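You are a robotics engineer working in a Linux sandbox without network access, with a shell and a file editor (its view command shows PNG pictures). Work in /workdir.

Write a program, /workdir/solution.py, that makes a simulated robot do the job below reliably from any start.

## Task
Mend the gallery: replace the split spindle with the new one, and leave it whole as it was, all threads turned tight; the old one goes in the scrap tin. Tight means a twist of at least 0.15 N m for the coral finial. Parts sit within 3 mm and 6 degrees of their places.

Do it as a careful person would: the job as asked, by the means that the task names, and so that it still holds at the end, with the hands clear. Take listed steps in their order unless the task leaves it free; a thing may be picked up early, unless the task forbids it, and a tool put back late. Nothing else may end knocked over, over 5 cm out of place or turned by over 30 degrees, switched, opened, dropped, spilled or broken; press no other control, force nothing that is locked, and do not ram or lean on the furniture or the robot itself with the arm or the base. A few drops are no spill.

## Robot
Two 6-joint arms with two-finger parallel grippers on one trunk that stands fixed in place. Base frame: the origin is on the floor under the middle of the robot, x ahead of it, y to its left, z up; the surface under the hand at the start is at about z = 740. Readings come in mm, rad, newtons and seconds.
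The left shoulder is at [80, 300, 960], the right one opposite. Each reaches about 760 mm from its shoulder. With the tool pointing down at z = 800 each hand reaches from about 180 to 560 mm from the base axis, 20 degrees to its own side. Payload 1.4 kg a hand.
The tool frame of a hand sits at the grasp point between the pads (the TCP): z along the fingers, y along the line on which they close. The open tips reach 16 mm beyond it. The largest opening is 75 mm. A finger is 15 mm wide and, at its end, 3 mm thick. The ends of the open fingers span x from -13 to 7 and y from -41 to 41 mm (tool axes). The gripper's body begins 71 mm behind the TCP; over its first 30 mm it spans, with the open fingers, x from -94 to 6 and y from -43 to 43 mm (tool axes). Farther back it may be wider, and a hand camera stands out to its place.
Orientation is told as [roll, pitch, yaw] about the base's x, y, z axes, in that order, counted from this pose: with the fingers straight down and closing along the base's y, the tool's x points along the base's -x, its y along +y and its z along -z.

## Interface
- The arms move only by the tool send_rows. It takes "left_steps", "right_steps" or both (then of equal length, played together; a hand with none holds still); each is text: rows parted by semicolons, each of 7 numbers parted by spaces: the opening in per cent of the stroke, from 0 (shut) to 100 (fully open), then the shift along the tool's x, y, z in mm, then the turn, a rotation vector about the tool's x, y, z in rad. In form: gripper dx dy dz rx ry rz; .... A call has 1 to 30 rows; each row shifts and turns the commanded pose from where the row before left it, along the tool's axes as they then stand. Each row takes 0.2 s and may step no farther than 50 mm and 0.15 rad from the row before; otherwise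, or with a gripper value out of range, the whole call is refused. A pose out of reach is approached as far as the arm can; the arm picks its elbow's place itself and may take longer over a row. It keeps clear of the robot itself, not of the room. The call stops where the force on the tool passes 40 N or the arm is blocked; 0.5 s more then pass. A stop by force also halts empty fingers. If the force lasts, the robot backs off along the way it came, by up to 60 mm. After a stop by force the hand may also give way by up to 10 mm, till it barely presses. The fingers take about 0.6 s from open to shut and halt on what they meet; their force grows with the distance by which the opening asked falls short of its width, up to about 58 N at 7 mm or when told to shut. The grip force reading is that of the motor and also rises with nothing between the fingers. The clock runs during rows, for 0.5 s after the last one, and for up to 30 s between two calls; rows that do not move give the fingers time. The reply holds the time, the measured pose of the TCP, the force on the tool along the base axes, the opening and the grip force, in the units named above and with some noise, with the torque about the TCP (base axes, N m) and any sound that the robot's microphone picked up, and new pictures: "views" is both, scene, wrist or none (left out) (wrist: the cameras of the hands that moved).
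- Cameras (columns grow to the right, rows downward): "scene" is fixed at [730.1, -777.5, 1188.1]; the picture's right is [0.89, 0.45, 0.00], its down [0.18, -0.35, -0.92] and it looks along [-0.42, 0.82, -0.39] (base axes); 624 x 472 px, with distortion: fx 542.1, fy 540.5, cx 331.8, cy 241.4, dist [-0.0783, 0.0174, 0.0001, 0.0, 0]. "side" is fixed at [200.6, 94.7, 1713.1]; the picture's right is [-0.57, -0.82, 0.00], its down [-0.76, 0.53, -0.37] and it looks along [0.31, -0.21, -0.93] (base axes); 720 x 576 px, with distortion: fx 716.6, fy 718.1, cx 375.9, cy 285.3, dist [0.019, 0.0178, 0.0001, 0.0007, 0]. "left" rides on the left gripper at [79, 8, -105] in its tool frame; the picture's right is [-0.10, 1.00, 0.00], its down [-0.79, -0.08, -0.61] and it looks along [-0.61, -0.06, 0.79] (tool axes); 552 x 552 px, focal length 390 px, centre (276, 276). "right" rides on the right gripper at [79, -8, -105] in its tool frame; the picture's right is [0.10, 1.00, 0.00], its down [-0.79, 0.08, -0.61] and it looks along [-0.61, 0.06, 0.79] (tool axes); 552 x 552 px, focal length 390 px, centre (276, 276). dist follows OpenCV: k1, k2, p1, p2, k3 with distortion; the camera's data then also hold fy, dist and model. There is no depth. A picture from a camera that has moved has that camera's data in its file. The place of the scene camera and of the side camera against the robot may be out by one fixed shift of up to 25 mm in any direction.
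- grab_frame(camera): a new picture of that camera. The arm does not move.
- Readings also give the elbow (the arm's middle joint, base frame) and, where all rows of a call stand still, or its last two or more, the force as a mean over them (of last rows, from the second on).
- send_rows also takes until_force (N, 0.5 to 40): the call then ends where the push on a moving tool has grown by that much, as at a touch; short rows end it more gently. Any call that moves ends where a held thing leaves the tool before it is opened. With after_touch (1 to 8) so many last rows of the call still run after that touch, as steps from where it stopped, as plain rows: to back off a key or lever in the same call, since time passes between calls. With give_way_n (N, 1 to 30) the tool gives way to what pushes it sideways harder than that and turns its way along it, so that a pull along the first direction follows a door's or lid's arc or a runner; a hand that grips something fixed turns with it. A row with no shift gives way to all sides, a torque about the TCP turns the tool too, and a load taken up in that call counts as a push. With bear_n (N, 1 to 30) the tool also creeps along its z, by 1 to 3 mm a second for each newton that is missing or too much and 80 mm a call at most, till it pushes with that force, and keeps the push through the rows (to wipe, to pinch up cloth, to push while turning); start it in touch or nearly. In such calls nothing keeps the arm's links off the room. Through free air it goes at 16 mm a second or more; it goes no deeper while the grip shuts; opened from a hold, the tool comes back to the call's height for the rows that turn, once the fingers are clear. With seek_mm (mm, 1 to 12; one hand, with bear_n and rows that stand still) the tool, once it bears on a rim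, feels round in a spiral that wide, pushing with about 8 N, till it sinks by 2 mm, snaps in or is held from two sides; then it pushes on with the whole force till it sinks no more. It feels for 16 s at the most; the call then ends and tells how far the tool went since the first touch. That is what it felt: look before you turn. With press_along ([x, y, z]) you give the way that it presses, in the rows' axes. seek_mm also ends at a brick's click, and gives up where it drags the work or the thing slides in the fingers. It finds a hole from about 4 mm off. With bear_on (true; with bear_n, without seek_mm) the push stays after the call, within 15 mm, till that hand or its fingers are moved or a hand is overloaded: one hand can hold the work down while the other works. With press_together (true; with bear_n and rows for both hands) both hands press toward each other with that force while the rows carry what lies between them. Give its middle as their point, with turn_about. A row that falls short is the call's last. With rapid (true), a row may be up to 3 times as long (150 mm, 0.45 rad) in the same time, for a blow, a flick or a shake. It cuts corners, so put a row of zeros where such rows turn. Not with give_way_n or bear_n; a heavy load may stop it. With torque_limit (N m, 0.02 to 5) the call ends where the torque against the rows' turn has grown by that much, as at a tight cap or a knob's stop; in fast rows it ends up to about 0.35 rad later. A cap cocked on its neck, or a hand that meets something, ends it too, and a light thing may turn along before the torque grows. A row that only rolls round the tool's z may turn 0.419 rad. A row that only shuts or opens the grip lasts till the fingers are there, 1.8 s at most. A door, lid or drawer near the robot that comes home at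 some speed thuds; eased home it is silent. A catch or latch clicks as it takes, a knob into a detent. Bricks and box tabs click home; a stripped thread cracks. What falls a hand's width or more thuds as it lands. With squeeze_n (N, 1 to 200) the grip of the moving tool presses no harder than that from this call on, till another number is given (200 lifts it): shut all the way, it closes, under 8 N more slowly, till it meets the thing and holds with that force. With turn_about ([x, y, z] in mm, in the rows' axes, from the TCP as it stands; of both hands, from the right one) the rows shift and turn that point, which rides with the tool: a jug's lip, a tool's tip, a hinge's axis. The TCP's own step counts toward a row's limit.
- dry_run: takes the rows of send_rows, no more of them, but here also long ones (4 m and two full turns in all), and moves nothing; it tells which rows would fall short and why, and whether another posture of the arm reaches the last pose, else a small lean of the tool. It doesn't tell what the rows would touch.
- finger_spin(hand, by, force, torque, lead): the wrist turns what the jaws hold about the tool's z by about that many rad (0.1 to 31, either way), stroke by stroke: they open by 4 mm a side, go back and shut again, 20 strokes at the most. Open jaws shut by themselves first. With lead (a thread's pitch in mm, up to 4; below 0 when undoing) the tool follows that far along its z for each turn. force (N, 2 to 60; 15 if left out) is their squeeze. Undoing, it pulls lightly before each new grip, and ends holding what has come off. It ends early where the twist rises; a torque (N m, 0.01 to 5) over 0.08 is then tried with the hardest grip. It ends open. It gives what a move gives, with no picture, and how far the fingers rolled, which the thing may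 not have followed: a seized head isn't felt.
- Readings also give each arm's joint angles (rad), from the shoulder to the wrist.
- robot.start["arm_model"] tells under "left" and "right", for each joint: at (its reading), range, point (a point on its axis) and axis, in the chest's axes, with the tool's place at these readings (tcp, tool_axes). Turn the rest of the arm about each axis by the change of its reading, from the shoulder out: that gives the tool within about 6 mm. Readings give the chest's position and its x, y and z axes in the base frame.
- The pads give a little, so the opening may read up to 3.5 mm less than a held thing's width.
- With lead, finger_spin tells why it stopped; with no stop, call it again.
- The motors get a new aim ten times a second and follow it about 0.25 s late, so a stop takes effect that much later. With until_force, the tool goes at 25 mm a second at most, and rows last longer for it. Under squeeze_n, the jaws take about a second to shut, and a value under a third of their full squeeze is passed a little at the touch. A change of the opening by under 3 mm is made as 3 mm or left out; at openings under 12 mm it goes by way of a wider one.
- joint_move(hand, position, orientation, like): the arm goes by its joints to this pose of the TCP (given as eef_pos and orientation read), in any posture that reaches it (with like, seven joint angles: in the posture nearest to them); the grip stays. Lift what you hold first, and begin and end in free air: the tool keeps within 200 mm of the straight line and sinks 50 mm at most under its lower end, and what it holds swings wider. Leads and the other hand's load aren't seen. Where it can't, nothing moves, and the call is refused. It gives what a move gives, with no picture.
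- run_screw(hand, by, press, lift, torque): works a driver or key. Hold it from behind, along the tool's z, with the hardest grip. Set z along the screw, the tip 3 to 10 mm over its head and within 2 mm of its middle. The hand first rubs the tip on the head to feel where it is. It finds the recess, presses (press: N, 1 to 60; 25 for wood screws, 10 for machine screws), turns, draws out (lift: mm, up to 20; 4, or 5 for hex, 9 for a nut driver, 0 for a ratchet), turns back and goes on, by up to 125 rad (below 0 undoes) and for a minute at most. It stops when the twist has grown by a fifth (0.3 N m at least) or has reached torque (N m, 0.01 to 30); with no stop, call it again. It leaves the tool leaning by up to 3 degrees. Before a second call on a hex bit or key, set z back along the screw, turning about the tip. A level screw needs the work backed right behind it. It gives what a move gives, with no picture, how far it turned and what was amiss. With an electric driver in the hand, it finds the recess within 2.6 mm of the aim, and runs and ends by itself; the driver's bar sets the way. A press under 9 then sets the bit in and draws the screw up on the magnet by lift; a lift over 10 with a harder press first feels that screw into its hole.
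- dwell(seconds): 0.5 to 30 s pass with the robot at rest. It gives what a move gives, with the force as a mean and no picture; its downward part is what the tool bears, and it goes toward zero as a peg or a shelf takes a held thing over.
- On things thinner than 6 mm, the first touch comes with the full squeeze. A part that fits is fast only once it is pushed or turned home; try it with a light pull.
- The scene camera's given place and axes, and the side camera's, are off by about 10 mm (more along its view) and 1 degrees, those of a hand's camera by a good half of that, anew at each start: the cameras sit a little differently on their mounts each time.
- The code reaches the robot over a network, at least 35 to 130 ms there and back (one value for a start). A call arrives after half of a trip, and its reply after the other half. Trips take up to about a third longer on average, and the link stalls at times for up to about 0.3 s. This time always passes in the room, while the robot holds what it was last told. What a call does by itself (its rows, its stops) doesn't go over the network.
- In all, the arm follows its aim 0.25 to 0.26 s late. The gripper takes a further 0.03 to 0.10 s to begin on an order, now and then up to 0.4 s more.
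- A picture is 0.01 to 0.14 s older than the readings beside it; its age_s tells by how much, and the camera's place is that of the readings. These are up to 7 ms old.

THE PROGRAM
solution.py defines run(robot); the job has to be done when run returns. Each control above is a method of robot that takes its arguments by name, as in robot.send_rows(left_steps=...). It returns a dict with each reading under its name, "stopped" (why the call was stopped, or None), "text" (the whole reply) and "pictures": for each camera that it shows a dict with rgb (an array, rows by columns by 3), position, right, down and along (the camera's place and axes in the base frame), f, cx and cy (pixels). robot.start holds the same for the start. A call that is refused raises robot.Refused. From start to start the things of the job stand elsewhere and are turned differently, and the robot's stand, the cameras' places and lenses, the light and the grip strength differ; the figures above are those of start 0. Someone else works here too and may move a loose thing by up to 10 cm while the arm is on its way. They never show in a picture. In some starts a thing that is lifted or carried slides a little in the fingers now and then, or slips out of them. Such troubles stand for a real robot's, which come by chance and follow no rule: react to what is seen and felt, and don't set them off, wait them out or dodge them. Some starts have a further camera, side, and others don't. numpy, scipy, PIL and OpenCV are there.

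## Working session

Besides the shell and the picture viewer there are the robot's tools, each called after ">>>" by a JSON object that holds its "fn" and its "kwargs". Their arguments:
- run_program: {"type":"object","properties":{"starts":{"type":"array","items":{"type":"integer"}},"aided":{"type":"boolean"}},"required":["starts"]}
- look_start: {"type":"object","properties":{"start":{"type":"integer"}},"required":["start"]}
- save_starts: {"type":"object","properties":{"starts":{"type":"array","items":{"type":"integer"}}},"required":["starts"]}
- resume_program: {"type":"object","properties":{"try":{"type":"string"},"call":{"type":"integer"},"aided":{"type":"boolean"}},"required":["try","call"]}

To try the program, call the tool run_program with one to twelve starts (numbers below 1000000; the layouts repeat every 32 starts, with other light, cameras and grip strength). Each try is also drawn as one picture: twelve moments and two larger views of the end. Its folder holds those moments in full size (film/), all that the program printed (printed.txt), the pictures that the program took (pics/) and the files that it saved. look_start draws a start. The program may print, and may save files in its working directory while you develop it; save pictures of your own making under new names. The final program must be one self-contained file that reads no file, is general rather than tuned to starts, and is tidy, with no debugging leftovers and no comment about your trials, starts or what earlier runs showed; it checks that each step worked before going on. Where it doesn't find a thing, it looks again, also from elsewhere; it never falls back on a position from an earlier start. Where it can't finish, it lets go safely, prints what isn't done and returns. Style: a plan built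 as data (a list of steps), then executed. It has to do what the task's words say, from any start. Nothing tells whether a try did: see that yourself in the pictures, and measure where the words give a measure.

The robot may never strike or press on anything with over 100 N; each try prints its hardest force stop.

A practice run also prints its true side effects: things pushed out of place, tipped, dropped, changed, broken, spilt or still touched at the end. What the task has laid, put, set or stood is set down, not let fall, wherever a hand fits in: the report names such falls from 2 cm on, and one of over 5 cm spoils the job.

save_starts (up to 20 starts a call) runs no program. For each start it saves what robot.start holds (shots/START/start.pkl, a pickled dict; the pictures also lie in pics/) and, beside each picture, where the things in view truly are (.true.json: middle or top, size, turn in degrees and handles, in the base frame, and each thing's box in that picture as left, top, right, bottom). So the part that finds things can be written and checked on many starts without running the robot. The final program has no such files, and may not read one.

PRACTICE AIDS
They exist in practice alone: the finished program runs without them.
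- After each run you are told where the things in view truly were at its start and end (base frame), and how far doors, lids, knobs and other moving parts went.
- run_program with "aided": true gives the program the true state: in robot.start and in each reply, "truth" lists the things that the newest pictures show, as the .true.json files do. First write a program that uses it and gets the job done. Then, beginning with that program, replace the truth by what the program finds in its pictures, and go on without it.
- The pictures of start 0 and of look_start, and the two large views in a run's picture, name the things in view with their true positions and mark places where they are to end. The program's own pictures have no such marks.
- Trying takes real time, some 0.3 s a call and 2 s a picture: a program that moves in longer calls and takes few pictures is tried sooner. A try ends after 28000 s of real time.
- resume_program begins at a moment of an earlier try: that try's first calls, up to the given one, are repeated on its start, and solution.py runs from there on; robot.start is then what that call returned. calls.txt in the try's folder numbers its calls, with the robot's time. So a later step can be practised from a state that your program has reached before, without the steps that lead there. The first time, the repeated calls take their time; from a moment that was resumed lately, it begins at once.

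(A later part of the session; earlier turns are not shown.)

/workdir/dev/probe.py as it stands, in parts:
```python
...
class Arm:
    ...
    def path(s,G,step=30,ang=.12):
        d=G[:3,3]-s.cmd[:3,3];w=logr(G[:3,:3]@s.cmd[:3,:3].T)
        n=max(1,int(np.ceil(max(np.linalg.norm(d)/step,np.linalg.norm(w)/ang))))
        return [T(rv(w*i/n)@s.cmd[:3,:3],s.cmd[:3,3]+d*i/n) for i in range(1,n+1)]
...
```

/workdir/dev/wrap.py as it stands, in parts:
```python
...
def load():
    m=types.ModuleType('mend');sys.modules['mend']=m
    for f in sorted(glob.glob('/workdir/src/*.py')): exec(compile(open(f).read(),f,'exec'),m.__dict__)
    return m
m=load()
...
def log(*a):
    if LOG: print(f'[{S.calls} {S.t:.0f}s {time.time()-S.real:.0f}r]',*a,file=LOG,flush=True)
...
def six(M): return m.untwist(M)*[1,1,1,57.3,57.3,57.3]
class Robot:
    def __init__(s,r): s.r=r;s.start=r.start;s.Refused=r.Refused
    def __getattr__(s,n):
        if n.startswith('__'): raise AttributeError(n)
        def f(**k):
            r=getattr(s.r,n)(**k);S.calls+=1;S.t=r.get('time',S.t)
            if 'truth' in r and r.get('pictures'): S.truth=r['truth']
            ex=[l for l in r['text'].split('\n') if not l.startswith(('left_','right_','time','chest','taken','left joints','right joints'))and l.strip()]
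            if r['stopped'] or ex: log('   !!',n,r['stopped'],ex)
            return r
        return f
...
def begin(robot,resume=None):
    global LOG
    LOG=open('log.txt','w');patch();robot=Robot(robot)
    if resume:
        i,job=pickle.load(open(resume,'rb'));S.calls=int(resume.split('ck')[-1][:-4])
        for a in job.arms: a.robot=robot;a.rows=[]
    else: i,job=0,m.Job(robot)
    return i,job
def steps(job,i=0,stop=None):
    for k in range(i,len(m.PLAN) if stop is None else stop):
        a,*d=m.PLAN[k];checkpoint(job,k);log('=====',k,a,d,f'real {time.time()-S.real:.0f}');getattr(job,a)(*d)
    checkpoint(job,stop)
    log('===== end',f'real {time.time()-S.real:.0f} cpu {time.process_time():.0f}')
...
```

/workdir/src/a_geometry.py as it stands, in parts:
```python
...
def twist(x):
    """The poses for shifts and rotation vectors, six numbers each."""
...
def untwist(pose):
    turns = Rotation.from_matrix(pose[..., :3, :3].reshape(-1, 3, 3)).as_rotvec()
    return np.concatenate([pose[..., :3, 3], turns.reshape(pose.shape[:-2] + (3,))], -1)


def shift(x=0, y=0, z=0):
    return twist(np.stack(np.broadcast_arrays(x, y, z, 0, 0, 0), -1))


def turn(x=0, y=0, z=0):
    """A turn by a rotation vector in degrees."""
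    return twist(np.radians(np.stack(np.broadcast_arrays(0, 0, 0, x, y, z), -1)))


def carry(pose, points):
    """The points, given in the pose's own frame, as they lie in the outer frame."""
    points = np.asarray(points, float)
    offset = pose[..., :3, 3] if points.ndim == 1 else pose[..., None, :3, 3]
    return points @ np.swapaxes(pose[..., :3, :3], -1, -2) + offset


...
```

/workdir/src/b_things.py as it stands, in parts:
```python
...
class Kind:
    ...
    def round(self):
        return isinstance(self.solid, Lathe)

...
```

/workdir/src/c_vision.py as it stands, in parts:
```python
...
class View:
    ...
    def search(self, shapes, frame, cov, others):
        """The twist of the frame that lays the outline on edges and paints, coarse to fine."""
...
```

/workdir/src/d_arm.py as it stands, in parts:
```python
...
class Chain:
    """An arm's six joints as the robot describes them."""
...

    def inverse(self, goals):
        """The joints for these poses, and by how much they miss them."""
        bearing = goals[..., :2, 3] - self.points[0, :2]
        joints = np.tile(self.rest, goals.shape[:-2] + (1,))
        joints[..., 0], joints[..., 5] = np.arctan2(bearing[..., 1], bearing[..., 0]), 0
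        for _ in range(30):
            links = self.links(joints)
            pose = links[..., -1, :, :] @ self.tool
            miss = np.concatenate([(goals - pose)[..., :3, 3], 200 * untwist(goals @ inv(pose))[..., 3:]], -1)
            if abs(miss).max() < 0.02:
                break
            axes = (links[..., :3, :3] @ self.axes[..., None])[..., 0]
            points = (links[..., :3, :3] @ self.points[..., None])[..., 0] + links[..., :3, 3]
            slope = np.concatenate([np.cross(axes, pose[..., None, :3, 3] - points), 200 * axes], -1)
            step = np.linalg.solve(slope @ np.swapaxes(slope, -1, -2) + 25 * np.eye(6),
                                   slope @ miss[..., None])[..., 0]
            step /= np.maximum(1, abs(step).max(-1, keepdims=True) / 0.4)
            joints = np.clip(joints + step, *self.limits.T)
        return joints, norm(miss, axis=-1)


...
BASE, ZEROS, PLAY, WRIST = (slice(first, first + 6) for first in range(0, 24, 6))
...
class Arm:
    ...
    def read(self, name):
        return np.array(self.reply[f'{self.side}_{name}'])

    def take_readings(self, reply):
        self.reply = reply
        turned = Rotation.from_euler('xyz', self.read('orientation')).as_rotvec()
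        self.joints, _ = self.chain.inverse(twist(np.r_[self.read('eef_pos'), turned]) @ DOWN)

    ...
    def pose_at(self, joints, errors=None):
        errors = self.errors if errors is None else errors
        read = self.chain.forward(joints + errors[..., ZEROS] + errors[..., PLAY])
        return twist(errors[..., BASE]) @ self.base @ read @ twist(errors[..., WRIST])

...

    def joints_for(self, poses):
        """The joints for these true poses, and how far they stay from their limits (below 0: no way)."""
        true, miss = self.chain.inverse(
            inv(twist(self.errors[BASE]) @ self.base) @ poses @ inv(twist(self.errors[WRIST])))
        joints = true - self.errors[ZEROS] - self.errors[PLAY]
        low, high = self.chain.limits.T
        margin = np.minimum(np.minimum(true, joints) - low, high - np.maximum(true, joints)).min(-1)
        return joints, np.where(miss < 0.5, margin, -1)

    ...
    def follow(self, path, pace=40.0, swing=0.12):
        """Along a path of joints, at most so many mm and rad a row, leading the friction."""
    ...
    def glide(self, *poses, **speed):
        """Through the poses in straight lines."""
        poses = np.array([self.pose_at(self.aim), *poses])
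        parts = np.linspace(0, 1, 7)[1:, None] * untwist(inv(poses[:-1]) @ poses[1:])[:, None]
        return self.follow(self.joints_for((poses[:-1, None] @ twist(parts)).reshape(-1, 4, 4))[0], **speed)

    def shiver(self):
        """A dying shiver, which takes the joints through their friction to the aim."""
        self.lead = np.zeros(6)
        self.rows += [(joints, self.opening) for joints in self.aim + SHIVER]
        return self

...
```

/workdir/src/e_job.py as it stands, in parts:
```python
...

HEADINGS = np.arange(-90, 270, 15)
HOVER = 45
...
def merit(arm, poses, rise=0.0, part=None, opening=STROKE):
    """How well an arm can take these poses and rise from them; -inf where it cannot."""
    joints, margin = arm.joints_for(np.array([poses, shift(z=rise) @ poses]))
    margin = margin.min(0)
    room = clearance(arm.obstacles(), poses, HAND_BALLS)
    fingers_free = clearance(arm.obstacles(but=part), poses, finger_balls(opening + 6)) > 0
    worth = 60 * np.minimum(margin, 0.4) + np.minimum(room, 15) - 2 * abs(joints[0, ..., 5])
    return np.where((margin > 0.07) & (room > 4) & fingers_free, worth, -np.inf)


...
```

```bash
cd /workdir; python3 - <<'E'
s=open('src/d_arm.py').read()
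s=s.replace('''    def inverse(self, goals):
        """The joints for these poses, and by how much they miss them."""
        bearing = goals[..., :2, 3] - self.points[0, :2]
        joints = np.tile(self.rest, goals.shape[:-2] + (1,))
        joints[..., 0], joints[..., 5] = np.arctan2(bearing[..., 1], bearing[..., 0]), 0
''','''    def inverse(self, goals, near=None):
        """The joints for these poses, and by how much they miss them."""
        joints = np.tile(self.rest if near is None else near, goals.shape[:-2] + (1,))
        if near is None:
            bearing = goals[..., :2, 3] - self.points[0, :2]
            joints[..., 0], joints[..., 5] = np.arctan2(bearing[..., 1], bearing[..., 0]), 0
''')
s=s.replace("self.chain.inverse(twist(np.r_[self.read('eef_pos'), turned]) @ DOWN)","self.chain.inverse(twist(np.r_[self.read('eef_pos'), turned]) @ DOWN,\n                                            self.read('joint angles')[Chain.MOVING])")
s=s.replace("def joints_for(self, poses):","def joints_for(self, poses, near=None):").replace("poses @ inv(twist(self.errors[WRIST])))","poses @ inv(twist(self.errors[WRIST])), near)")
s=s.replace("        return self.follow(self.joints_for((poses[:-1, None] @ twist(parts)).reshape(-1, 4, 4))[0], **speed)","        path, _ = self.joints_for((poses[:-1, None] @ twist(parts)).reshape(-1, 4, 4), self.aim)\n        return self.follow(path, **speed)")
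open('src/d_arm.py','w').write(s)
s=open('src/e_job.py').read()
s=s.replace("np.arange(-90, 270, 15)","np.arange(-15, 196, 15)").replace("- 2 * abs(joints[0, ..., 5])","- 3 * abs(joints[0, ..., 5])")
open('src/e_job.py','w').write(s)
E
export OMP_NUM_THREADS=1; (python3 dev/t15.py "[0,19,6,3]" 18 > tmp/a.txt 2>&1 &  python3 dev/t15.py "[7,1,4,2]" 18 > tmp/b.txt 2>&1; wait); cat tmp/a.txt tmp/b.txt | cut -c1-420 | head -30
```

```text
Traceback (most recent call last):
  File "/workdir/dev/t15.py", line 28, in <module>
    for a,*dd in m.PLAN: getattr(j,a)(*dd)
                         ~~~~~~~~~~~~^^^^^
  File "/workdir/src/e_job.py", line 398, in unscrew
    self.swing(arm, finial.pose, grip, low, high).pause().go(rapid=True)
    ~~~~~~~~~~~~~~~~~~~~~~~~~~~~~~~~~~~~~~~~~~~~~~~~~~~~~~~~^^^^^^^^^^^^
  File "/workdir/src/d_arm.py", line 259, in go
    self.take_readings(self.robot.send_rows(**{f'{self.side}_steps': text}, **options))
                       ~~~~~~~~~~~~~~~~~~~~^^^^^^^^^^^^^^^^^^^^^^^^^^^^^^^^^^^^^^^^^^^
  File "/workdir/dev/mock.py", line 21, in send_rows
    assert len(R)<=30 and m.norm(R[:,1:4],axis=1).max()<=50*f and m.norm(R[:,4:],axis=1).max()<=.15*f and 0<=R[:,0].min() and R[:,0].max()<=100,R
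           ^^^^^^^^^^^^^^^^^^^^^^^^^^^^^^^^^^^^^^^^^^^^^^^^^^^^^^^^^^^^^^^^^^^^^^^^^^^^^^^^^^^^^^^^^^^^^^^^^^^^^^^^^^^^^^^^^^^^^^^^^^^^^^^^^^^^
AssertionError: [[26.4   0.    0.    0.    0.    0.    0.  ]
 [26.4  -1.66 -1.35  0.07 -0.16  0.   -0.34]
 [26.4  -0.3  -1.31  0.1  -0.16 -0.   -0.35]
 [26.4  -0.29 -1.29  0.08 -0.16 -0.   -0.35]
 [26.4  -0.29 -1.27  0.07 -0.16 -0.   -0.35]
 [26.4   0.37 -1.27  1.48 -0.16  0.01 -0.34]
 [26.4  -0.28 -1.25  0.07 -0.16 -0.   -0.35]
 [26.4  -0.29 -1.23  0.09 -0.16 -0.   -0.35]
 [26.4  -0.28 -1.21  0.11 -0.16 -0.   -0.34]
 [26.4  -0.56 30.06 -4.81  0.    0.02  0.41]
 [26.4   2.16 33.93 -1.72  0.02 -0.    0.54]
 [26.4   8.13 28.56 -0.43  0.01 -0.01  0.54]
 [26.4  10.52 20.17  0.7   0.01 -0.02  0.54]
 [26.4   7.92 11.17  1.63 -0.   -0.02  0.54]
 [26.4   0.51  4.48  2.38 -0.01 -0.01  0.54]
 [26.4  -9.86  2.56  3.01 -0.02 -0.01  0.54]
 [26.4   0.    0.   -0.    0.    0.    0.  ]]
```

```bash
cd /workdir; python3 - <<'E'
s=open('src/d_arm.py').read()
a=s.index("        poses = np.array([self.pose_at(self.aim), *poses])");b=s.index("    def shiver")
s=s[:a]+'''        path = [self.aim]
        for here, there in zip((self.pose_at(self.aim), *poses), poses):
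            line = here @ twist(np.linspace(0, 1, 7)[1:, None] * untwist(inv(here) @ there))
            path += list(self.joints_for(line, path[-1])[0])
        return self.follow(path, **speed)

'''+s[b:]
open('src/d_arm.py','w').write(s)
E
export OMP_NUM_THREADS=1; (python3 dev/t15.py "[0,19,6,3]" 18 > tmp/a.txt 2>&1 &  python3 dev/t15.py "[7,1,4,2]" 18 > tmp/b.txt 2>&1; wait); cat tmp/a.txt tmp/b.txt | cut -c1-420 | head -20
```

```text
0 (508, -160, -90) sim 652 pics 104 cpu 14 rightf:r 180/25/0.2 >90/25/0.9 | rightc:r 90/30/1.1 >106/30/0.8 | leftfi:r -172/40/0.3 >119/40/1.0 | leftco:r 120/30/0.8 >120/30/1.1 | cap:r -180/5/0.3 >180/5/1.0 | rail:r 180/10/0.3 >180/10/1.0 | splits:l 75/45/0.7 >180/-15/0.3 | newspi:r 75/10/0.8 >105/10/0.5 | rail:r 180/10/1.0 >180/10/0.4 |
19 (458, -210, -90) sim 646 pics 104 cpu 11 rightf:r 179/30/0.2 >75/30/0.6 | rightc:r 90/30/1.1 >90/30/0.6 | leftfi:r -156/30/0.2 >119/30/0.9 | leftco:r 120/25/0.9 >90/25/0.9 | cap:r 180/-0/0.4 >-180/-0/0.8 | rail:r -180/0/0.5 >180/-0/0.8 | splits:l 75/45/0.6 >165/-15/0.5 | newspi:r 60/10/0.8 >105/10/0.8 | rail:r 180/-0/0.8 >-180/-0/0.5 |
   REACH 647 ['<module>', 'put_on', 'take']
6 (408, -60, -90) sim 652 pics 104 cpu 16 rightf:r -158/25/0.3 >75/25/0.6 | rightc:r 105/30/0.9 >120/30/0.6 | leftfi:l 154/25/0.2 >105/25/1.0 | leftco:l 60/30/1.1 >60/30/0.9 | cap:r -180/10/0.5 >180/10/0.9 | rail:r -180/10/0.5 >180/10/0.9 | splits:l 90/50/0.9 >75/0/0.6 | newspi:r 90/10/1.0 >120/10/0.7 | rail:r -180/10/0.9 >180/10/0.5 |
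   REACH 647 ['<module>', 'put_on', 'take']
3 (408, -10, -90) sim 651 pics 104 cpu 17 rightf:r -151/25/0.3 >75/25/0.8 | rightc:r 120/30/1.0 >119/30/0.7 | leftfi:l 160/25/0.2 >105/25/0.8 | leftco:l 60/30/1.0 >60/30/0.7 | cap:l -0/15/0.5 >0/15/1.1 | rail:l -0/20/0.6 >0/20/1.0 | splits:l 90/50/0.9 >90/0/0.6 | newspi:r 90/10/1.0 >120/10/0.6 | rail:r -180/15/1.0 >180/15/0.6 |
   REACH 654 ['<module>', 'put_on', 'take']
7 (408, -110, -90) sim 650 pics 104 cpu 12 rightf:r -166/25/0.3 >75/25/0.6 | rightc:r 105/30/0.9 >121/30/0.5 | leftfi:l 142/25/0.2 >105/25/1.0 | leftco:l 45/30/1.1 >60/30/1.1 | cap:r 180/-0/0.4 >-180/-0/0.9 | rail:r 180/-0/0.5 >-180/-0/0.9 | splits:l 90/50/0.8 >75/0/0.5 | newspi:r 75/10/1.0 >120/10/0.8 | rail:r 180/0/0.9 >-180/-0/0.5 |
1 (402, 175, -45) sim 678 pics 104 cpu 11 rightf:l 90/30/0.2 >59/30/1.0 | rightc:l 15/30/1.0 >60/30/1.1 | leftfi:l 135/30/0.1 >120/30/0.1 | leftco:l 45/20/0.7 >90/20/0.7 | cap:l -0/5/0.6 >0/5/1.0 | rail:l 0/5/0.6 >-0/5/1.0 | splits:l 75/45/0.6 >30/-10/0.7 | newspi:r 75/35/0.7 >90/35/0.6 | rail:l 0/5/1.0 >0/5/0.6 |
   REACH 1 ['<module>', 'screw_on']
4 (437, 140, -45) sim 665 pics 104 cpu 12 rightf:l 82/45/0.2 >30/45/1.2 | rightc:l 15/30/0.7 >60/30/1.0 | leftfi:l 129/25/0.2 >105/25/0.4 | leftco:l 30/30/0.6 >90/30/0.6 | cap:l 0/5/0.5 >0/5/0.9 | rail:l -0/10/0.6 >0/10/1.0 | splits:l 75/45/0.8 >30/-10/0.7 | newspi:r 75/35/0.6 >90/35/0.7 | rail:l -0/10/1.0 >0/10/0.6 |
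2 (458, -160, -90) sim 641 pics 104 cpu 14 rightf:r -174/30/0.2 >90/30/0.6 | rightc:r 90/30/1.1 >106/30/0.6 | leftfi:r -157/30/0.2 >119/30/1.1 | leftco:r 120/30/1.0 >120/30/0.9 | cap:r -180/-0/0.4 >-180/-0/0.9 | rail:r -180/-0/0.4 >180/-0/0.9 | splits:l 90/50/0.8 >15/0/0.4 | newspi:r 75/10/0.9 >120/10/0.7 | rail:r 180/-0/0.9 >-180/-0/0.4 |
```

```bash
cd /workdir; python3 - <<'E'
s=open('dev/wrap.py').read()
s=s.replace("S.truth=r['truth']\n","S.truth=r['truth'];changes(r['truth'])\n")
s=s.replace("class Robot:","""LAST={}
def changes(tr):
    if not hasattr(S,'G'):
        import json,re
        n=int(re.search(r'start(\\d+)',os.getcwd()).group(1))%32
        c=[t for f in glob.glob(f'/workdir/shots/{n}/pics/*.true.json') for t in json.load(open(f))['things'] if t['name']=='oak capping strip'][0]
        S.G=m.inv(m.shift(*c['centre'][:2],752)@m.turn(z=c['yaw']));S.yaw=c['yaw']
    for t in tr:
        if 'centre' not in t or 'tilt' not in t or not any(k in t['name'] for k in('spindle','rail','strip','collar','finial','dresser','tin','board')): continue
        v=np.r_[m.carry(S.G,t['centre']),t['tilt']];L=LAST.setdefault(t['name'],[])
        if not any(abs(v-w).max()<.5 for w in L[:5 if t['name']=='spindle' else 0]+L[-2:]):
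            L.append(v)
            if S.t>30: log('  TRUE',t['name'],v[:3].round(0),'tilt',t['tilt'],'yaw',t.get('yaw',0)-S.yaw)
class Robot:""")
open('dev/wrap.py','w').write(s)
E
cat > solution.py <<'E'
import sys
sys.path.insert(0,'/workdir/dev')
from wrap import *
@guard
def run(robot):
    i,job=begin(robot)
    steps(job,i)
E
cp solution.py dev/full.py
```

```text
(no output)
```

>>> {"fn": "run_program", "kwargs": {"starts": [96,97,99,100,103,104], "aided": true}}

```text
start 96: the program ran to its end; ended at 522 s after 232 calls; force stops 0; side effects: none; picture: runs/010_start96/film.png
truly, at the start (base frame, mm): spindle middle [508.0, -70.0, 822.0], turned -90.0 degrees; spindle middle [488.0, -425.0, 796.0], turned -90.0 degrees; spindle middle [508.0, -160.0, 822.0], turned -90.0 degrees; spindle middle [508.0, -205.0, 822.0], turned -90.0 degrees; spindle middle [508.0, -250.0, 822.0], turned -90.0 degrees; gallery rail middle [508.0, -160.0, 859.0], turned -90.0 degrees; oak capping strip middle [508.0, -160.0, 870.0], turned -90.0 degrees; brass collar middle [508.0, -20.0, 878.0], turned -90.0 degrees; brass collar middle [508.0, -300.0, 878.0], turned -90.0 degrees; coral finial middle [508.0, -20.0, 899.0], turned -90.0 degrees; coral finial middle [508.0, -300.0, 899.0], turned -90.0 degrees; split spindle middle [508.0, -115.0, 822.0], turned -90.0 degrees; scrap tray top [528.0, 140.0, 756.0], turned -90.0 degrees; repair work board middle [443.0, -160.0, 753.0], turned -90.0 degrees; dresser gallery middle [473.0, -160.0, 822.0], turned -90.0 degrees; scrap tin middle [528.0, 140.0, 764.0], turned -90.0 degrees
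truly, at the end (base frame, mm): spindle middle [508.0, -70.0, 822.0], turned -90.0 degrees; spindle middle [508.0, -114.0, 822.0], turned -60.0 degrees; spindle middle [508.0, -160.0, 822.0], turned -89.0 degrees; spindle middle [509.0, -205.0, 822.0], turned -89.0 degrees; spindle middle [509.0, -249.0, 822.0], turned -89.0 degrees; gallery rail middle [357.0, -161.0, 776.0], turned -90.0 degrees; oak capping strip middle [358.0, -161.0, 764.0], turned -90.0 degrees; brass collar middle [432.0, -76.0, 795.0], turned -119.0 degrees; brass collar middle [433.0, -244.0, 795.0], turned -67.0 degrees; coral finial middle [435.0, -26.0, 809.0], turned -115.0 degrees; coral finial middle [430.0, -292.0, 809.0], turned -89.0 degrees; split spindle middle [531.0, 135.0, 764.0], turned 0.0 degrees; scrap tray top [528.0, 140.0, 756.0], turned -90.0 degrees; repair work board middle [443.0, -160.0, 753.0], turned -90.0 degrees; dresser gallery middle [474.0, -160.0, 822.0], turned -90.0 degrees; scrap tin middle [528.0, 140.0, 764.0], turned -90.0 degrees
EXC Trouble('the rail is not in the fingers')

start 97: the program ran to its end; ended at 149 s after 56 calls; force stops 0; side effects: none; picture: runs/010_start97/film.png
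truly, at the start (base frame, mm): spindle middle [338.0, 239.0, 822.0], turned -45.0 degrees; spindle middle [575.0, -26.0, 796.0], turned -45.0 degrees; spindle middle [402.0, 175.0, 822.0], turned -45.0 degrees; spindle middle [433.0, 144.0, 822.0], turned -45.0 degrees; spindle middle [465.0, 112.0, 822.0], turned -45.0 degrees; gallery rail middle [402.0, 175.0, 859.0], turned -45.0 degrees; oak capping strip middle [402.0, 175.0, 870.0], turned -45.0 degrees; brass collar middle [303.0, 274.0, 878.0], turned -45.0 degrees; brass collar middle [501.0, 76.0, 878.0], turned -45.0 degrees; coral finial middle [303.0, 274.0, 899.0], turned -45.0 degrees; coral finial middle [501.0, 76.0, 899.0], turned -45.0 degrees; split spindle middle [370.0, 207.0, 822.0], turned -45.0 degrees; scrap tray top [204.0, 402.0, 756.0], turned -45.0 degrees; gallery leaflet middle [545.0, 358.0, 873.0], turned -47.0 degrees; dresser gallery middle [377.0, 151.0, 822.0], turned -45.0 degrees; repair work board middle [356.0, 129.0, 753.0], turned -45.0 degrees
truly, at the end (base frame, mm): spindle middle [338.0, 238.0, 822.0], turned -45.0 degrees; spindle middle [575.0, -26.0, 796.0], turned -45.0 degrees; spindle middle [402.0, 174.0, 822.0], turned -45.0 degrees; spindle middle [433.0, 142.0, 822.0], turned -45.0 degrees; spindle middle [465.0, 110.0, 822.0], turned -45.0 degrees; gallery rail middle [402.0, 174.0, 859.0], turned -45.0 degrees; oak capping strip middle [402.0, 174.0, 870.0], turned -45.0 degrees; brass collar middle [303.0, 273.0, 878.0], turned -45.0 degrees; brass collar middle [500.0, 75.0, 878.0], turned -45.0 degrees; coral finial middle [303.0, 274.0, 899.0], turned -45.0 degrees; coral finial middle [438.0, 21.0, 809.0], turned 19.0 degrees; split spindle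 middle [370.0, 206.0, 822.0], turned -45.0 degrees; scrap tray top [204.0, 402.0, 756.0], turned -45.0 degrees; dresser gallery middle [377.0, 150.0, 822.0], turned -45.0 degrees; repair work board middle [356.0, 129.0, 753.0], turned -45.0 degrees; gallery leaflet middle [545.0, 358.0, 873.0], turned -47.0 degrees
EXC Trouble('the right collar is not where it was')

start 99: the program ran to its end; ended at 148 s after 59 calls; force stops 0; side effects: none; picture: runs/010_start99/film.png
truly, at the start (base frame, mm): spindle middle [408.0, 80.0, 822.0], turned -90.0 degrees; spindle middle [388.0, -275.0, 796.0], turned -90.0 degrees; spindle middle [408.0, -10.0, 822.0], turned -90.0 degrees; spindle middle [408.0, -55.0, 822.0], turned -90.0 degrees; spindle middle [408.0, -100.0, 822.0], turned -90.0 degrees; gallery rail middle [408.0, -10.0, 859.0], turned -90.0 degrees; oak capping strip middle [408.0, -10.0, 870.0], turned -90.0 degrees; brass collar middle [408.0, 130.0, 878.0], turned -90.0 degrees; brass collar middle [408.0, -150.0, 878.0], turned -90.0 degrees; coral finial middle [408.0, 130.0, 899.0], turned -90.0 degrees; coral finial middle [408.0, -150.0, 899.0], turned -90.0 degrees; split spindle middle [408.0, 35.0, 822.0], turned -90.0 degrees; scrap tray top [428.0, 290.0, 756.0], turned -90.0 degrees; scrap tin middle [428.0, 290.0, 764.0], turned -90.0 degrees; paint-spattered t-shirt middle [675.0, 364.0, 780.0], its own corners (two of the hem, then the upper outer ends) [[557.0, 373.0, 742.0], [686.0, 383.0, 741.0], [573.0, 258.0, 741.0], [602.0, 433.0, 741.0]], the middle of its top edge [808.0, 338.0, 746.0], 13% lying open; duster middle [672.0, -363.0, 758.0], its own corners [[732.0, -334.0, 741.0], [807.0, -405.0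, 751.0], [599.0, -459.0, 741.0], [590.0, -247.0, 741.0]], 27% lying open
truly, at the end (base frame, mm): spindle middle [408.0, 80.0, 822.0], turned -89.0 degrees; spindle middle [388.0, -275.0, 796.0], turned -90.0 degrees; spindle middle [409.0, -10.0, 822.0], turned -89.0 degrees; spindle middle [410.0, -55.0, 822.0], turned -89.0 degrees; spindle middle [410.0, -100.0, 822.0], turned -89.0 degrees; gallery rail middle [409.0, -10.0, 859.0], turned -89.0 degrees; oak capping strip middle [409.0, -10.0, 870.0], turned -89.0 degrees; brass collar middle [408.0, 130.0, 878.0], turned -89.0 degrees; brass collar middle [412.0, -149.0, 878.0], turned -97.0 degrees; coral finial middle [408.0, 130.0, 899.0], turned -89.0 degrees; coral finial middle [335.0, -143.0, 809.0], turned -135.0 degrees; split spindle middle [409.0, 35.0, 822.0], turned -89.0 degrees; scrap tray top [428.0, 290.0, 756.0], turned -90.0 degrees; dresser gallery middle [374.0, -10.0, 822.0], turned -89.0 degrees; repair work board middle [343.0, -10.0, 753.0], turned -90.0 degrees; gallery leaflet middle [655.0, -2.0, 873.0], turned -94.0 degrees
EXC Trouble('the right collar is not in the fingers')

start 100: the program ran to its end; ended at 138 s after 52 calls; force stops 0; side effects: ga finial1 is still touched; picture: runs/010_start100/film.png
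truly, at the start (base frame, mm): spindle middle [373.0, 204.0, 822.0], turned -45.0 degrees; spindle middle [610.0, -62.0, 796.0], turned -45.0 degrees; spindle middle [437.0, 140.0, 822.0], turned -45.0 degrees; spindle middle [469.0, 108.0, 822.0], turned -45.0 degrees; spindle middle [501.0, 76.0, 822.0], turned -45.0 degrees; gallery rail middle [437.0, 140.0, 859.0], turned -45.0 degrees; oak capping strip middle [437.0, 140.0, 870.0], turned -45.0 degrees; brass collar middle [338.0, 239.0, 878.0], turned -45.0 degrees; brass collar middle [536.0, 41.0, 878.0], turned -45.0 degrees; coral finial middle [338.0, 239.0, 899.0], turned -45.0 degrees; coral finial middle [536.0, 41.0, 899.0], turned -45.0 degrees; split spindle middle [405.0, 172.0, 822.0], turned -45.0 degrees; scrap tray top [239.0, 366.0, 756.0], turned -45.0 degrees; gallery leaflet middle [582.0, 327.0, 873.0], turned -44.0 degrees; scrap tin middle [239.0, 366.0, 764.0], turned -45.0 degrees; dresser gallery middle [412.0, 115.0, 822.0], turned -45.0 degrees
truly, at the end (base frame, mm): spindle middle [373.0, 202.0, 822.0], turned -46.0 degrees; spindle middle [610.0, -62.0, 796.0], turned -45.0 degrees; spindle middle [436.0, 138.0, 822.0], turned -46.0 degrees; spindle middle [468.0, 106.0, 822.0], turned -46.0 degrees; spindle middle [499.0, 74.0, 822.0], turned -46.0 degrees; gallery rail middle [436.0, 138.0, 859.0], turned -46.0 degrees; oak capping strip middle [436.0, 138.0, 870.0], turned -46.0 degrees; brass collar middle [338.0, 238.0, 878.0], turned -46.0 degrees; brass collar middle [534.0, 38.0, 878.0], turned -30.0 degrees; coral finial middle [338.0, 238.0, 899.0], turned -46.0 degrees; coral finial middle [538.0, 39.0, 936.0], turned 24.0 degrees; split spindle middle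 [405.0, 170.0, 822.0], turned -46.0 degrees; scrap tray top [239.0, 366.0, 756.0], turned -45.0 degrees; dresser gallery middle [411.0, 114.0, 822.0], turned -46.0 degrees; repair work board middle [391.0, 94.0, 753.0], turned -45.0 degrees; gallery leaflet middle [582.0, 327.0, 873.0], turned -44.0 degrees
EXC Trouble('the hand cannot put the right finial there')

start 103: the program ran to its end; ended at 309 s after 127 calls; force stops 0; side effects: none; picture: runs/010_start103/film.png
truly, at the start (base frame, mm): spindle middle [408.0, -20.0, 822.0], turned -90.0 degrees; spindle middle [388.0, -375.0, 796.0], turned -90.0 degrees; spindle middle [408.0, -110.0, 822.0], turned -90.0 degrees; spindle middle [408.0, -155.0, 822.0], turned -90.0 degrees; spindle middle [408.0, -200.0, 822.0], turned -90.0 degrees; gallery rail middle [408.0, -110.0, 859.0], turned -90.0 degrees; oak capping strip middle [408.0, -110.0, 870.0], turned -90.0 degrees; brass collar middle [408.0, 30.0, 878.0], turned -90.0 degrees; brass collar middle [408.0, -250.0, 878.0], turned -90.0 degrees; coral finial middle [408.0, 30.0, 899.0], turned -90.0 degrees; coral finial middle [408.0, -250.0, 899.0], turned -90.0 degrees; split spindle middle [408.0, -65.0, 822.0], turned -90.0 degrees; scrap tray top [428.0, 190.0, 756.0], turned -90.0 degrees; scrap tin middle [428.0, 190.0, 764.0], turned -90.0 degrees; repair work board middle [343.0, -110.0, 753.0], turned -90.0 degrees; dresser gallery middle [373.0, -110.0, 822.0], turned -90.0 degrees
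truly, at the end (base frame, mm): spindle middle [409.0, -20.0, 822.0], turned -89.0 degrees; spindle middle [388.0, -375.0, 796.0], turned -90.0 degrees; spindle middle [410.0, -110.0, 822.0], turned -89.0 degrees; spindle middle [410.0, -155.0, 822.0], turned -89.0 degrees; spindle middle [411.0, -200.0, 822.0], turned -89.0 degrees; gallery rail middle [409.0, -110.0, 859.0], turned -89.0 degrees; oak capping strip middle [257.0, -111.0, 764.0], turned -90.0 degrees; brass collar middle [332.0, -27.0, 795.0], turned -79.0 degrees; brass collar middle [334.0, -195.0, 795.0], turned -92.0 degrees; coral finial middle [330.0, 24.0, 809.0], turned -29.0 degrees; coral finial middle [336.0, -248.0, 809.0], turned -122.0 degrees; split spindle middle [409.0, -65.0, 822.0], turned -89.0 degrees; scrap tray top [428.0, 190.0, 756.0], turned -90.0 degrees; repair work board middle [343.0, -110.0, 753.0], turned -90.0 degrees; dresser gallery middle [375.0, -110.0, 822.0], turned -89.0 degrees; scrap tin middle [428.0, 190.0, 764.0], turned -90.0 degrees
EXC Trouble('the cap has not stayed where it was put')

start 104: the program ran to its end; ended at 445 s after 197 calls; force stops 0; side effects: none; picture: runs/010_start104/film.png
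truly, at the start (base frame, mm): spindle middle [458.0, -20.0, 822.0], turned -90.0 degrees; spindle middle [438.0, -375.0, 796.0], turned -90.0 degrees; spindle middle [458.0, -110.0, 822.0], turned -90.0 degrees; spindle middle [458.0, -155.0, 822.0], turned -90.0 degrees; spindle middle [458.0, -200.0, 822.0], turned -90.0 degrees; gallery rail middle [458.0, -110.0, 859.0], turned -90.0 degrees; oak capping strip middle [458.0, -110.0, 870.0], turned -90.0 degrees; brass collar middle [458.0, 30.0, 878.0], turned -90.0 degrees; brass collar middle [458.0, -250.0, 878.0], turned -90.0 degrees; coral finial middle [458.0, 30.0, 899.0], turned -90.0 degrees; coral finial middle [458.0, -250.0, 899.0], turned -90.0 degrees; split spindle middle [458.0, -65.0, 822.0], turned -90.0 degrees; scrap tray top [478.0, 190.0, 756.0], turned -90.0 degrees; scrap tin middle [478.0, 190.0, 764.0], turned -90.0 degrees; repair work board middle [393.0, -110.0, 753.0], turned -90.0 degrees; dresser gallery middle [423.0, -110.0, 822.0], turned -90.0 degrees
truly, at the end (base frame, mm): spindle middle [460.0, -20.0, 822.0], turned -90.0 degrees; spindle middle [461.0, -65.0, 822.0], turned -45.0 degrees; spindle middle [460.0, -110.0, 822.0], turned -90.0 degrees; spindle middle [460.0, -155.0, 822.0], turned -90.0 degrees; spindle middle [459.0, -200.0, 822.0], turned -90.0 degrees; gallery rail middle [307.0, -106.0, 776.0], turned -90.0 degrees; oak capping strip middle [308.0, -110.0, 764.0], turned -90.0 degrees; brass collar middle [384.0, -25.0, 795.0], turned -88.0 degrees; brass collar middle [382.0, -193.0, 795.0], turned -92.0 degrees; coral finial middle [388.0, 31.0, 809.0], turned -58.0 degrees; coral finial middle [386.0, -240.0, 809.0], turned -123.0 degrees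; split spindle middle [476.0, 198.0, 764.0], turned -150.0 degrees; scrap tray top [478.0, 190.0, 756.0], turned -90.0 degrees; repair work board middle [393.0, -110.0, 753.0], turned -90.0 degrees; dresser gallery middle [425.0, -110.0, 822.0], turned -90.0 degrees; scrap tin middle [478.0, 190.0, 764.0], turned -90.0 degrees
EXC Refused('row 1 steps farther than a row can; nothing moved')
```

```bash
cd /workdir && ls && wc -l src/*.py dev/wrap.py dev/full.py
```

```text
dev
lst.py
lv.py
mont.py
ov.py
pics
pm.py
runs
shots
solution.py
src
start0
tmp
  208 src/a_geometry.py
   89 src/b_things.py
  167 src/c_vision.py
  320 src/d_arm.py
  466 src/e_job.py
   83 dev/wrap.py
    7 dev/full.py
 1340 total
```

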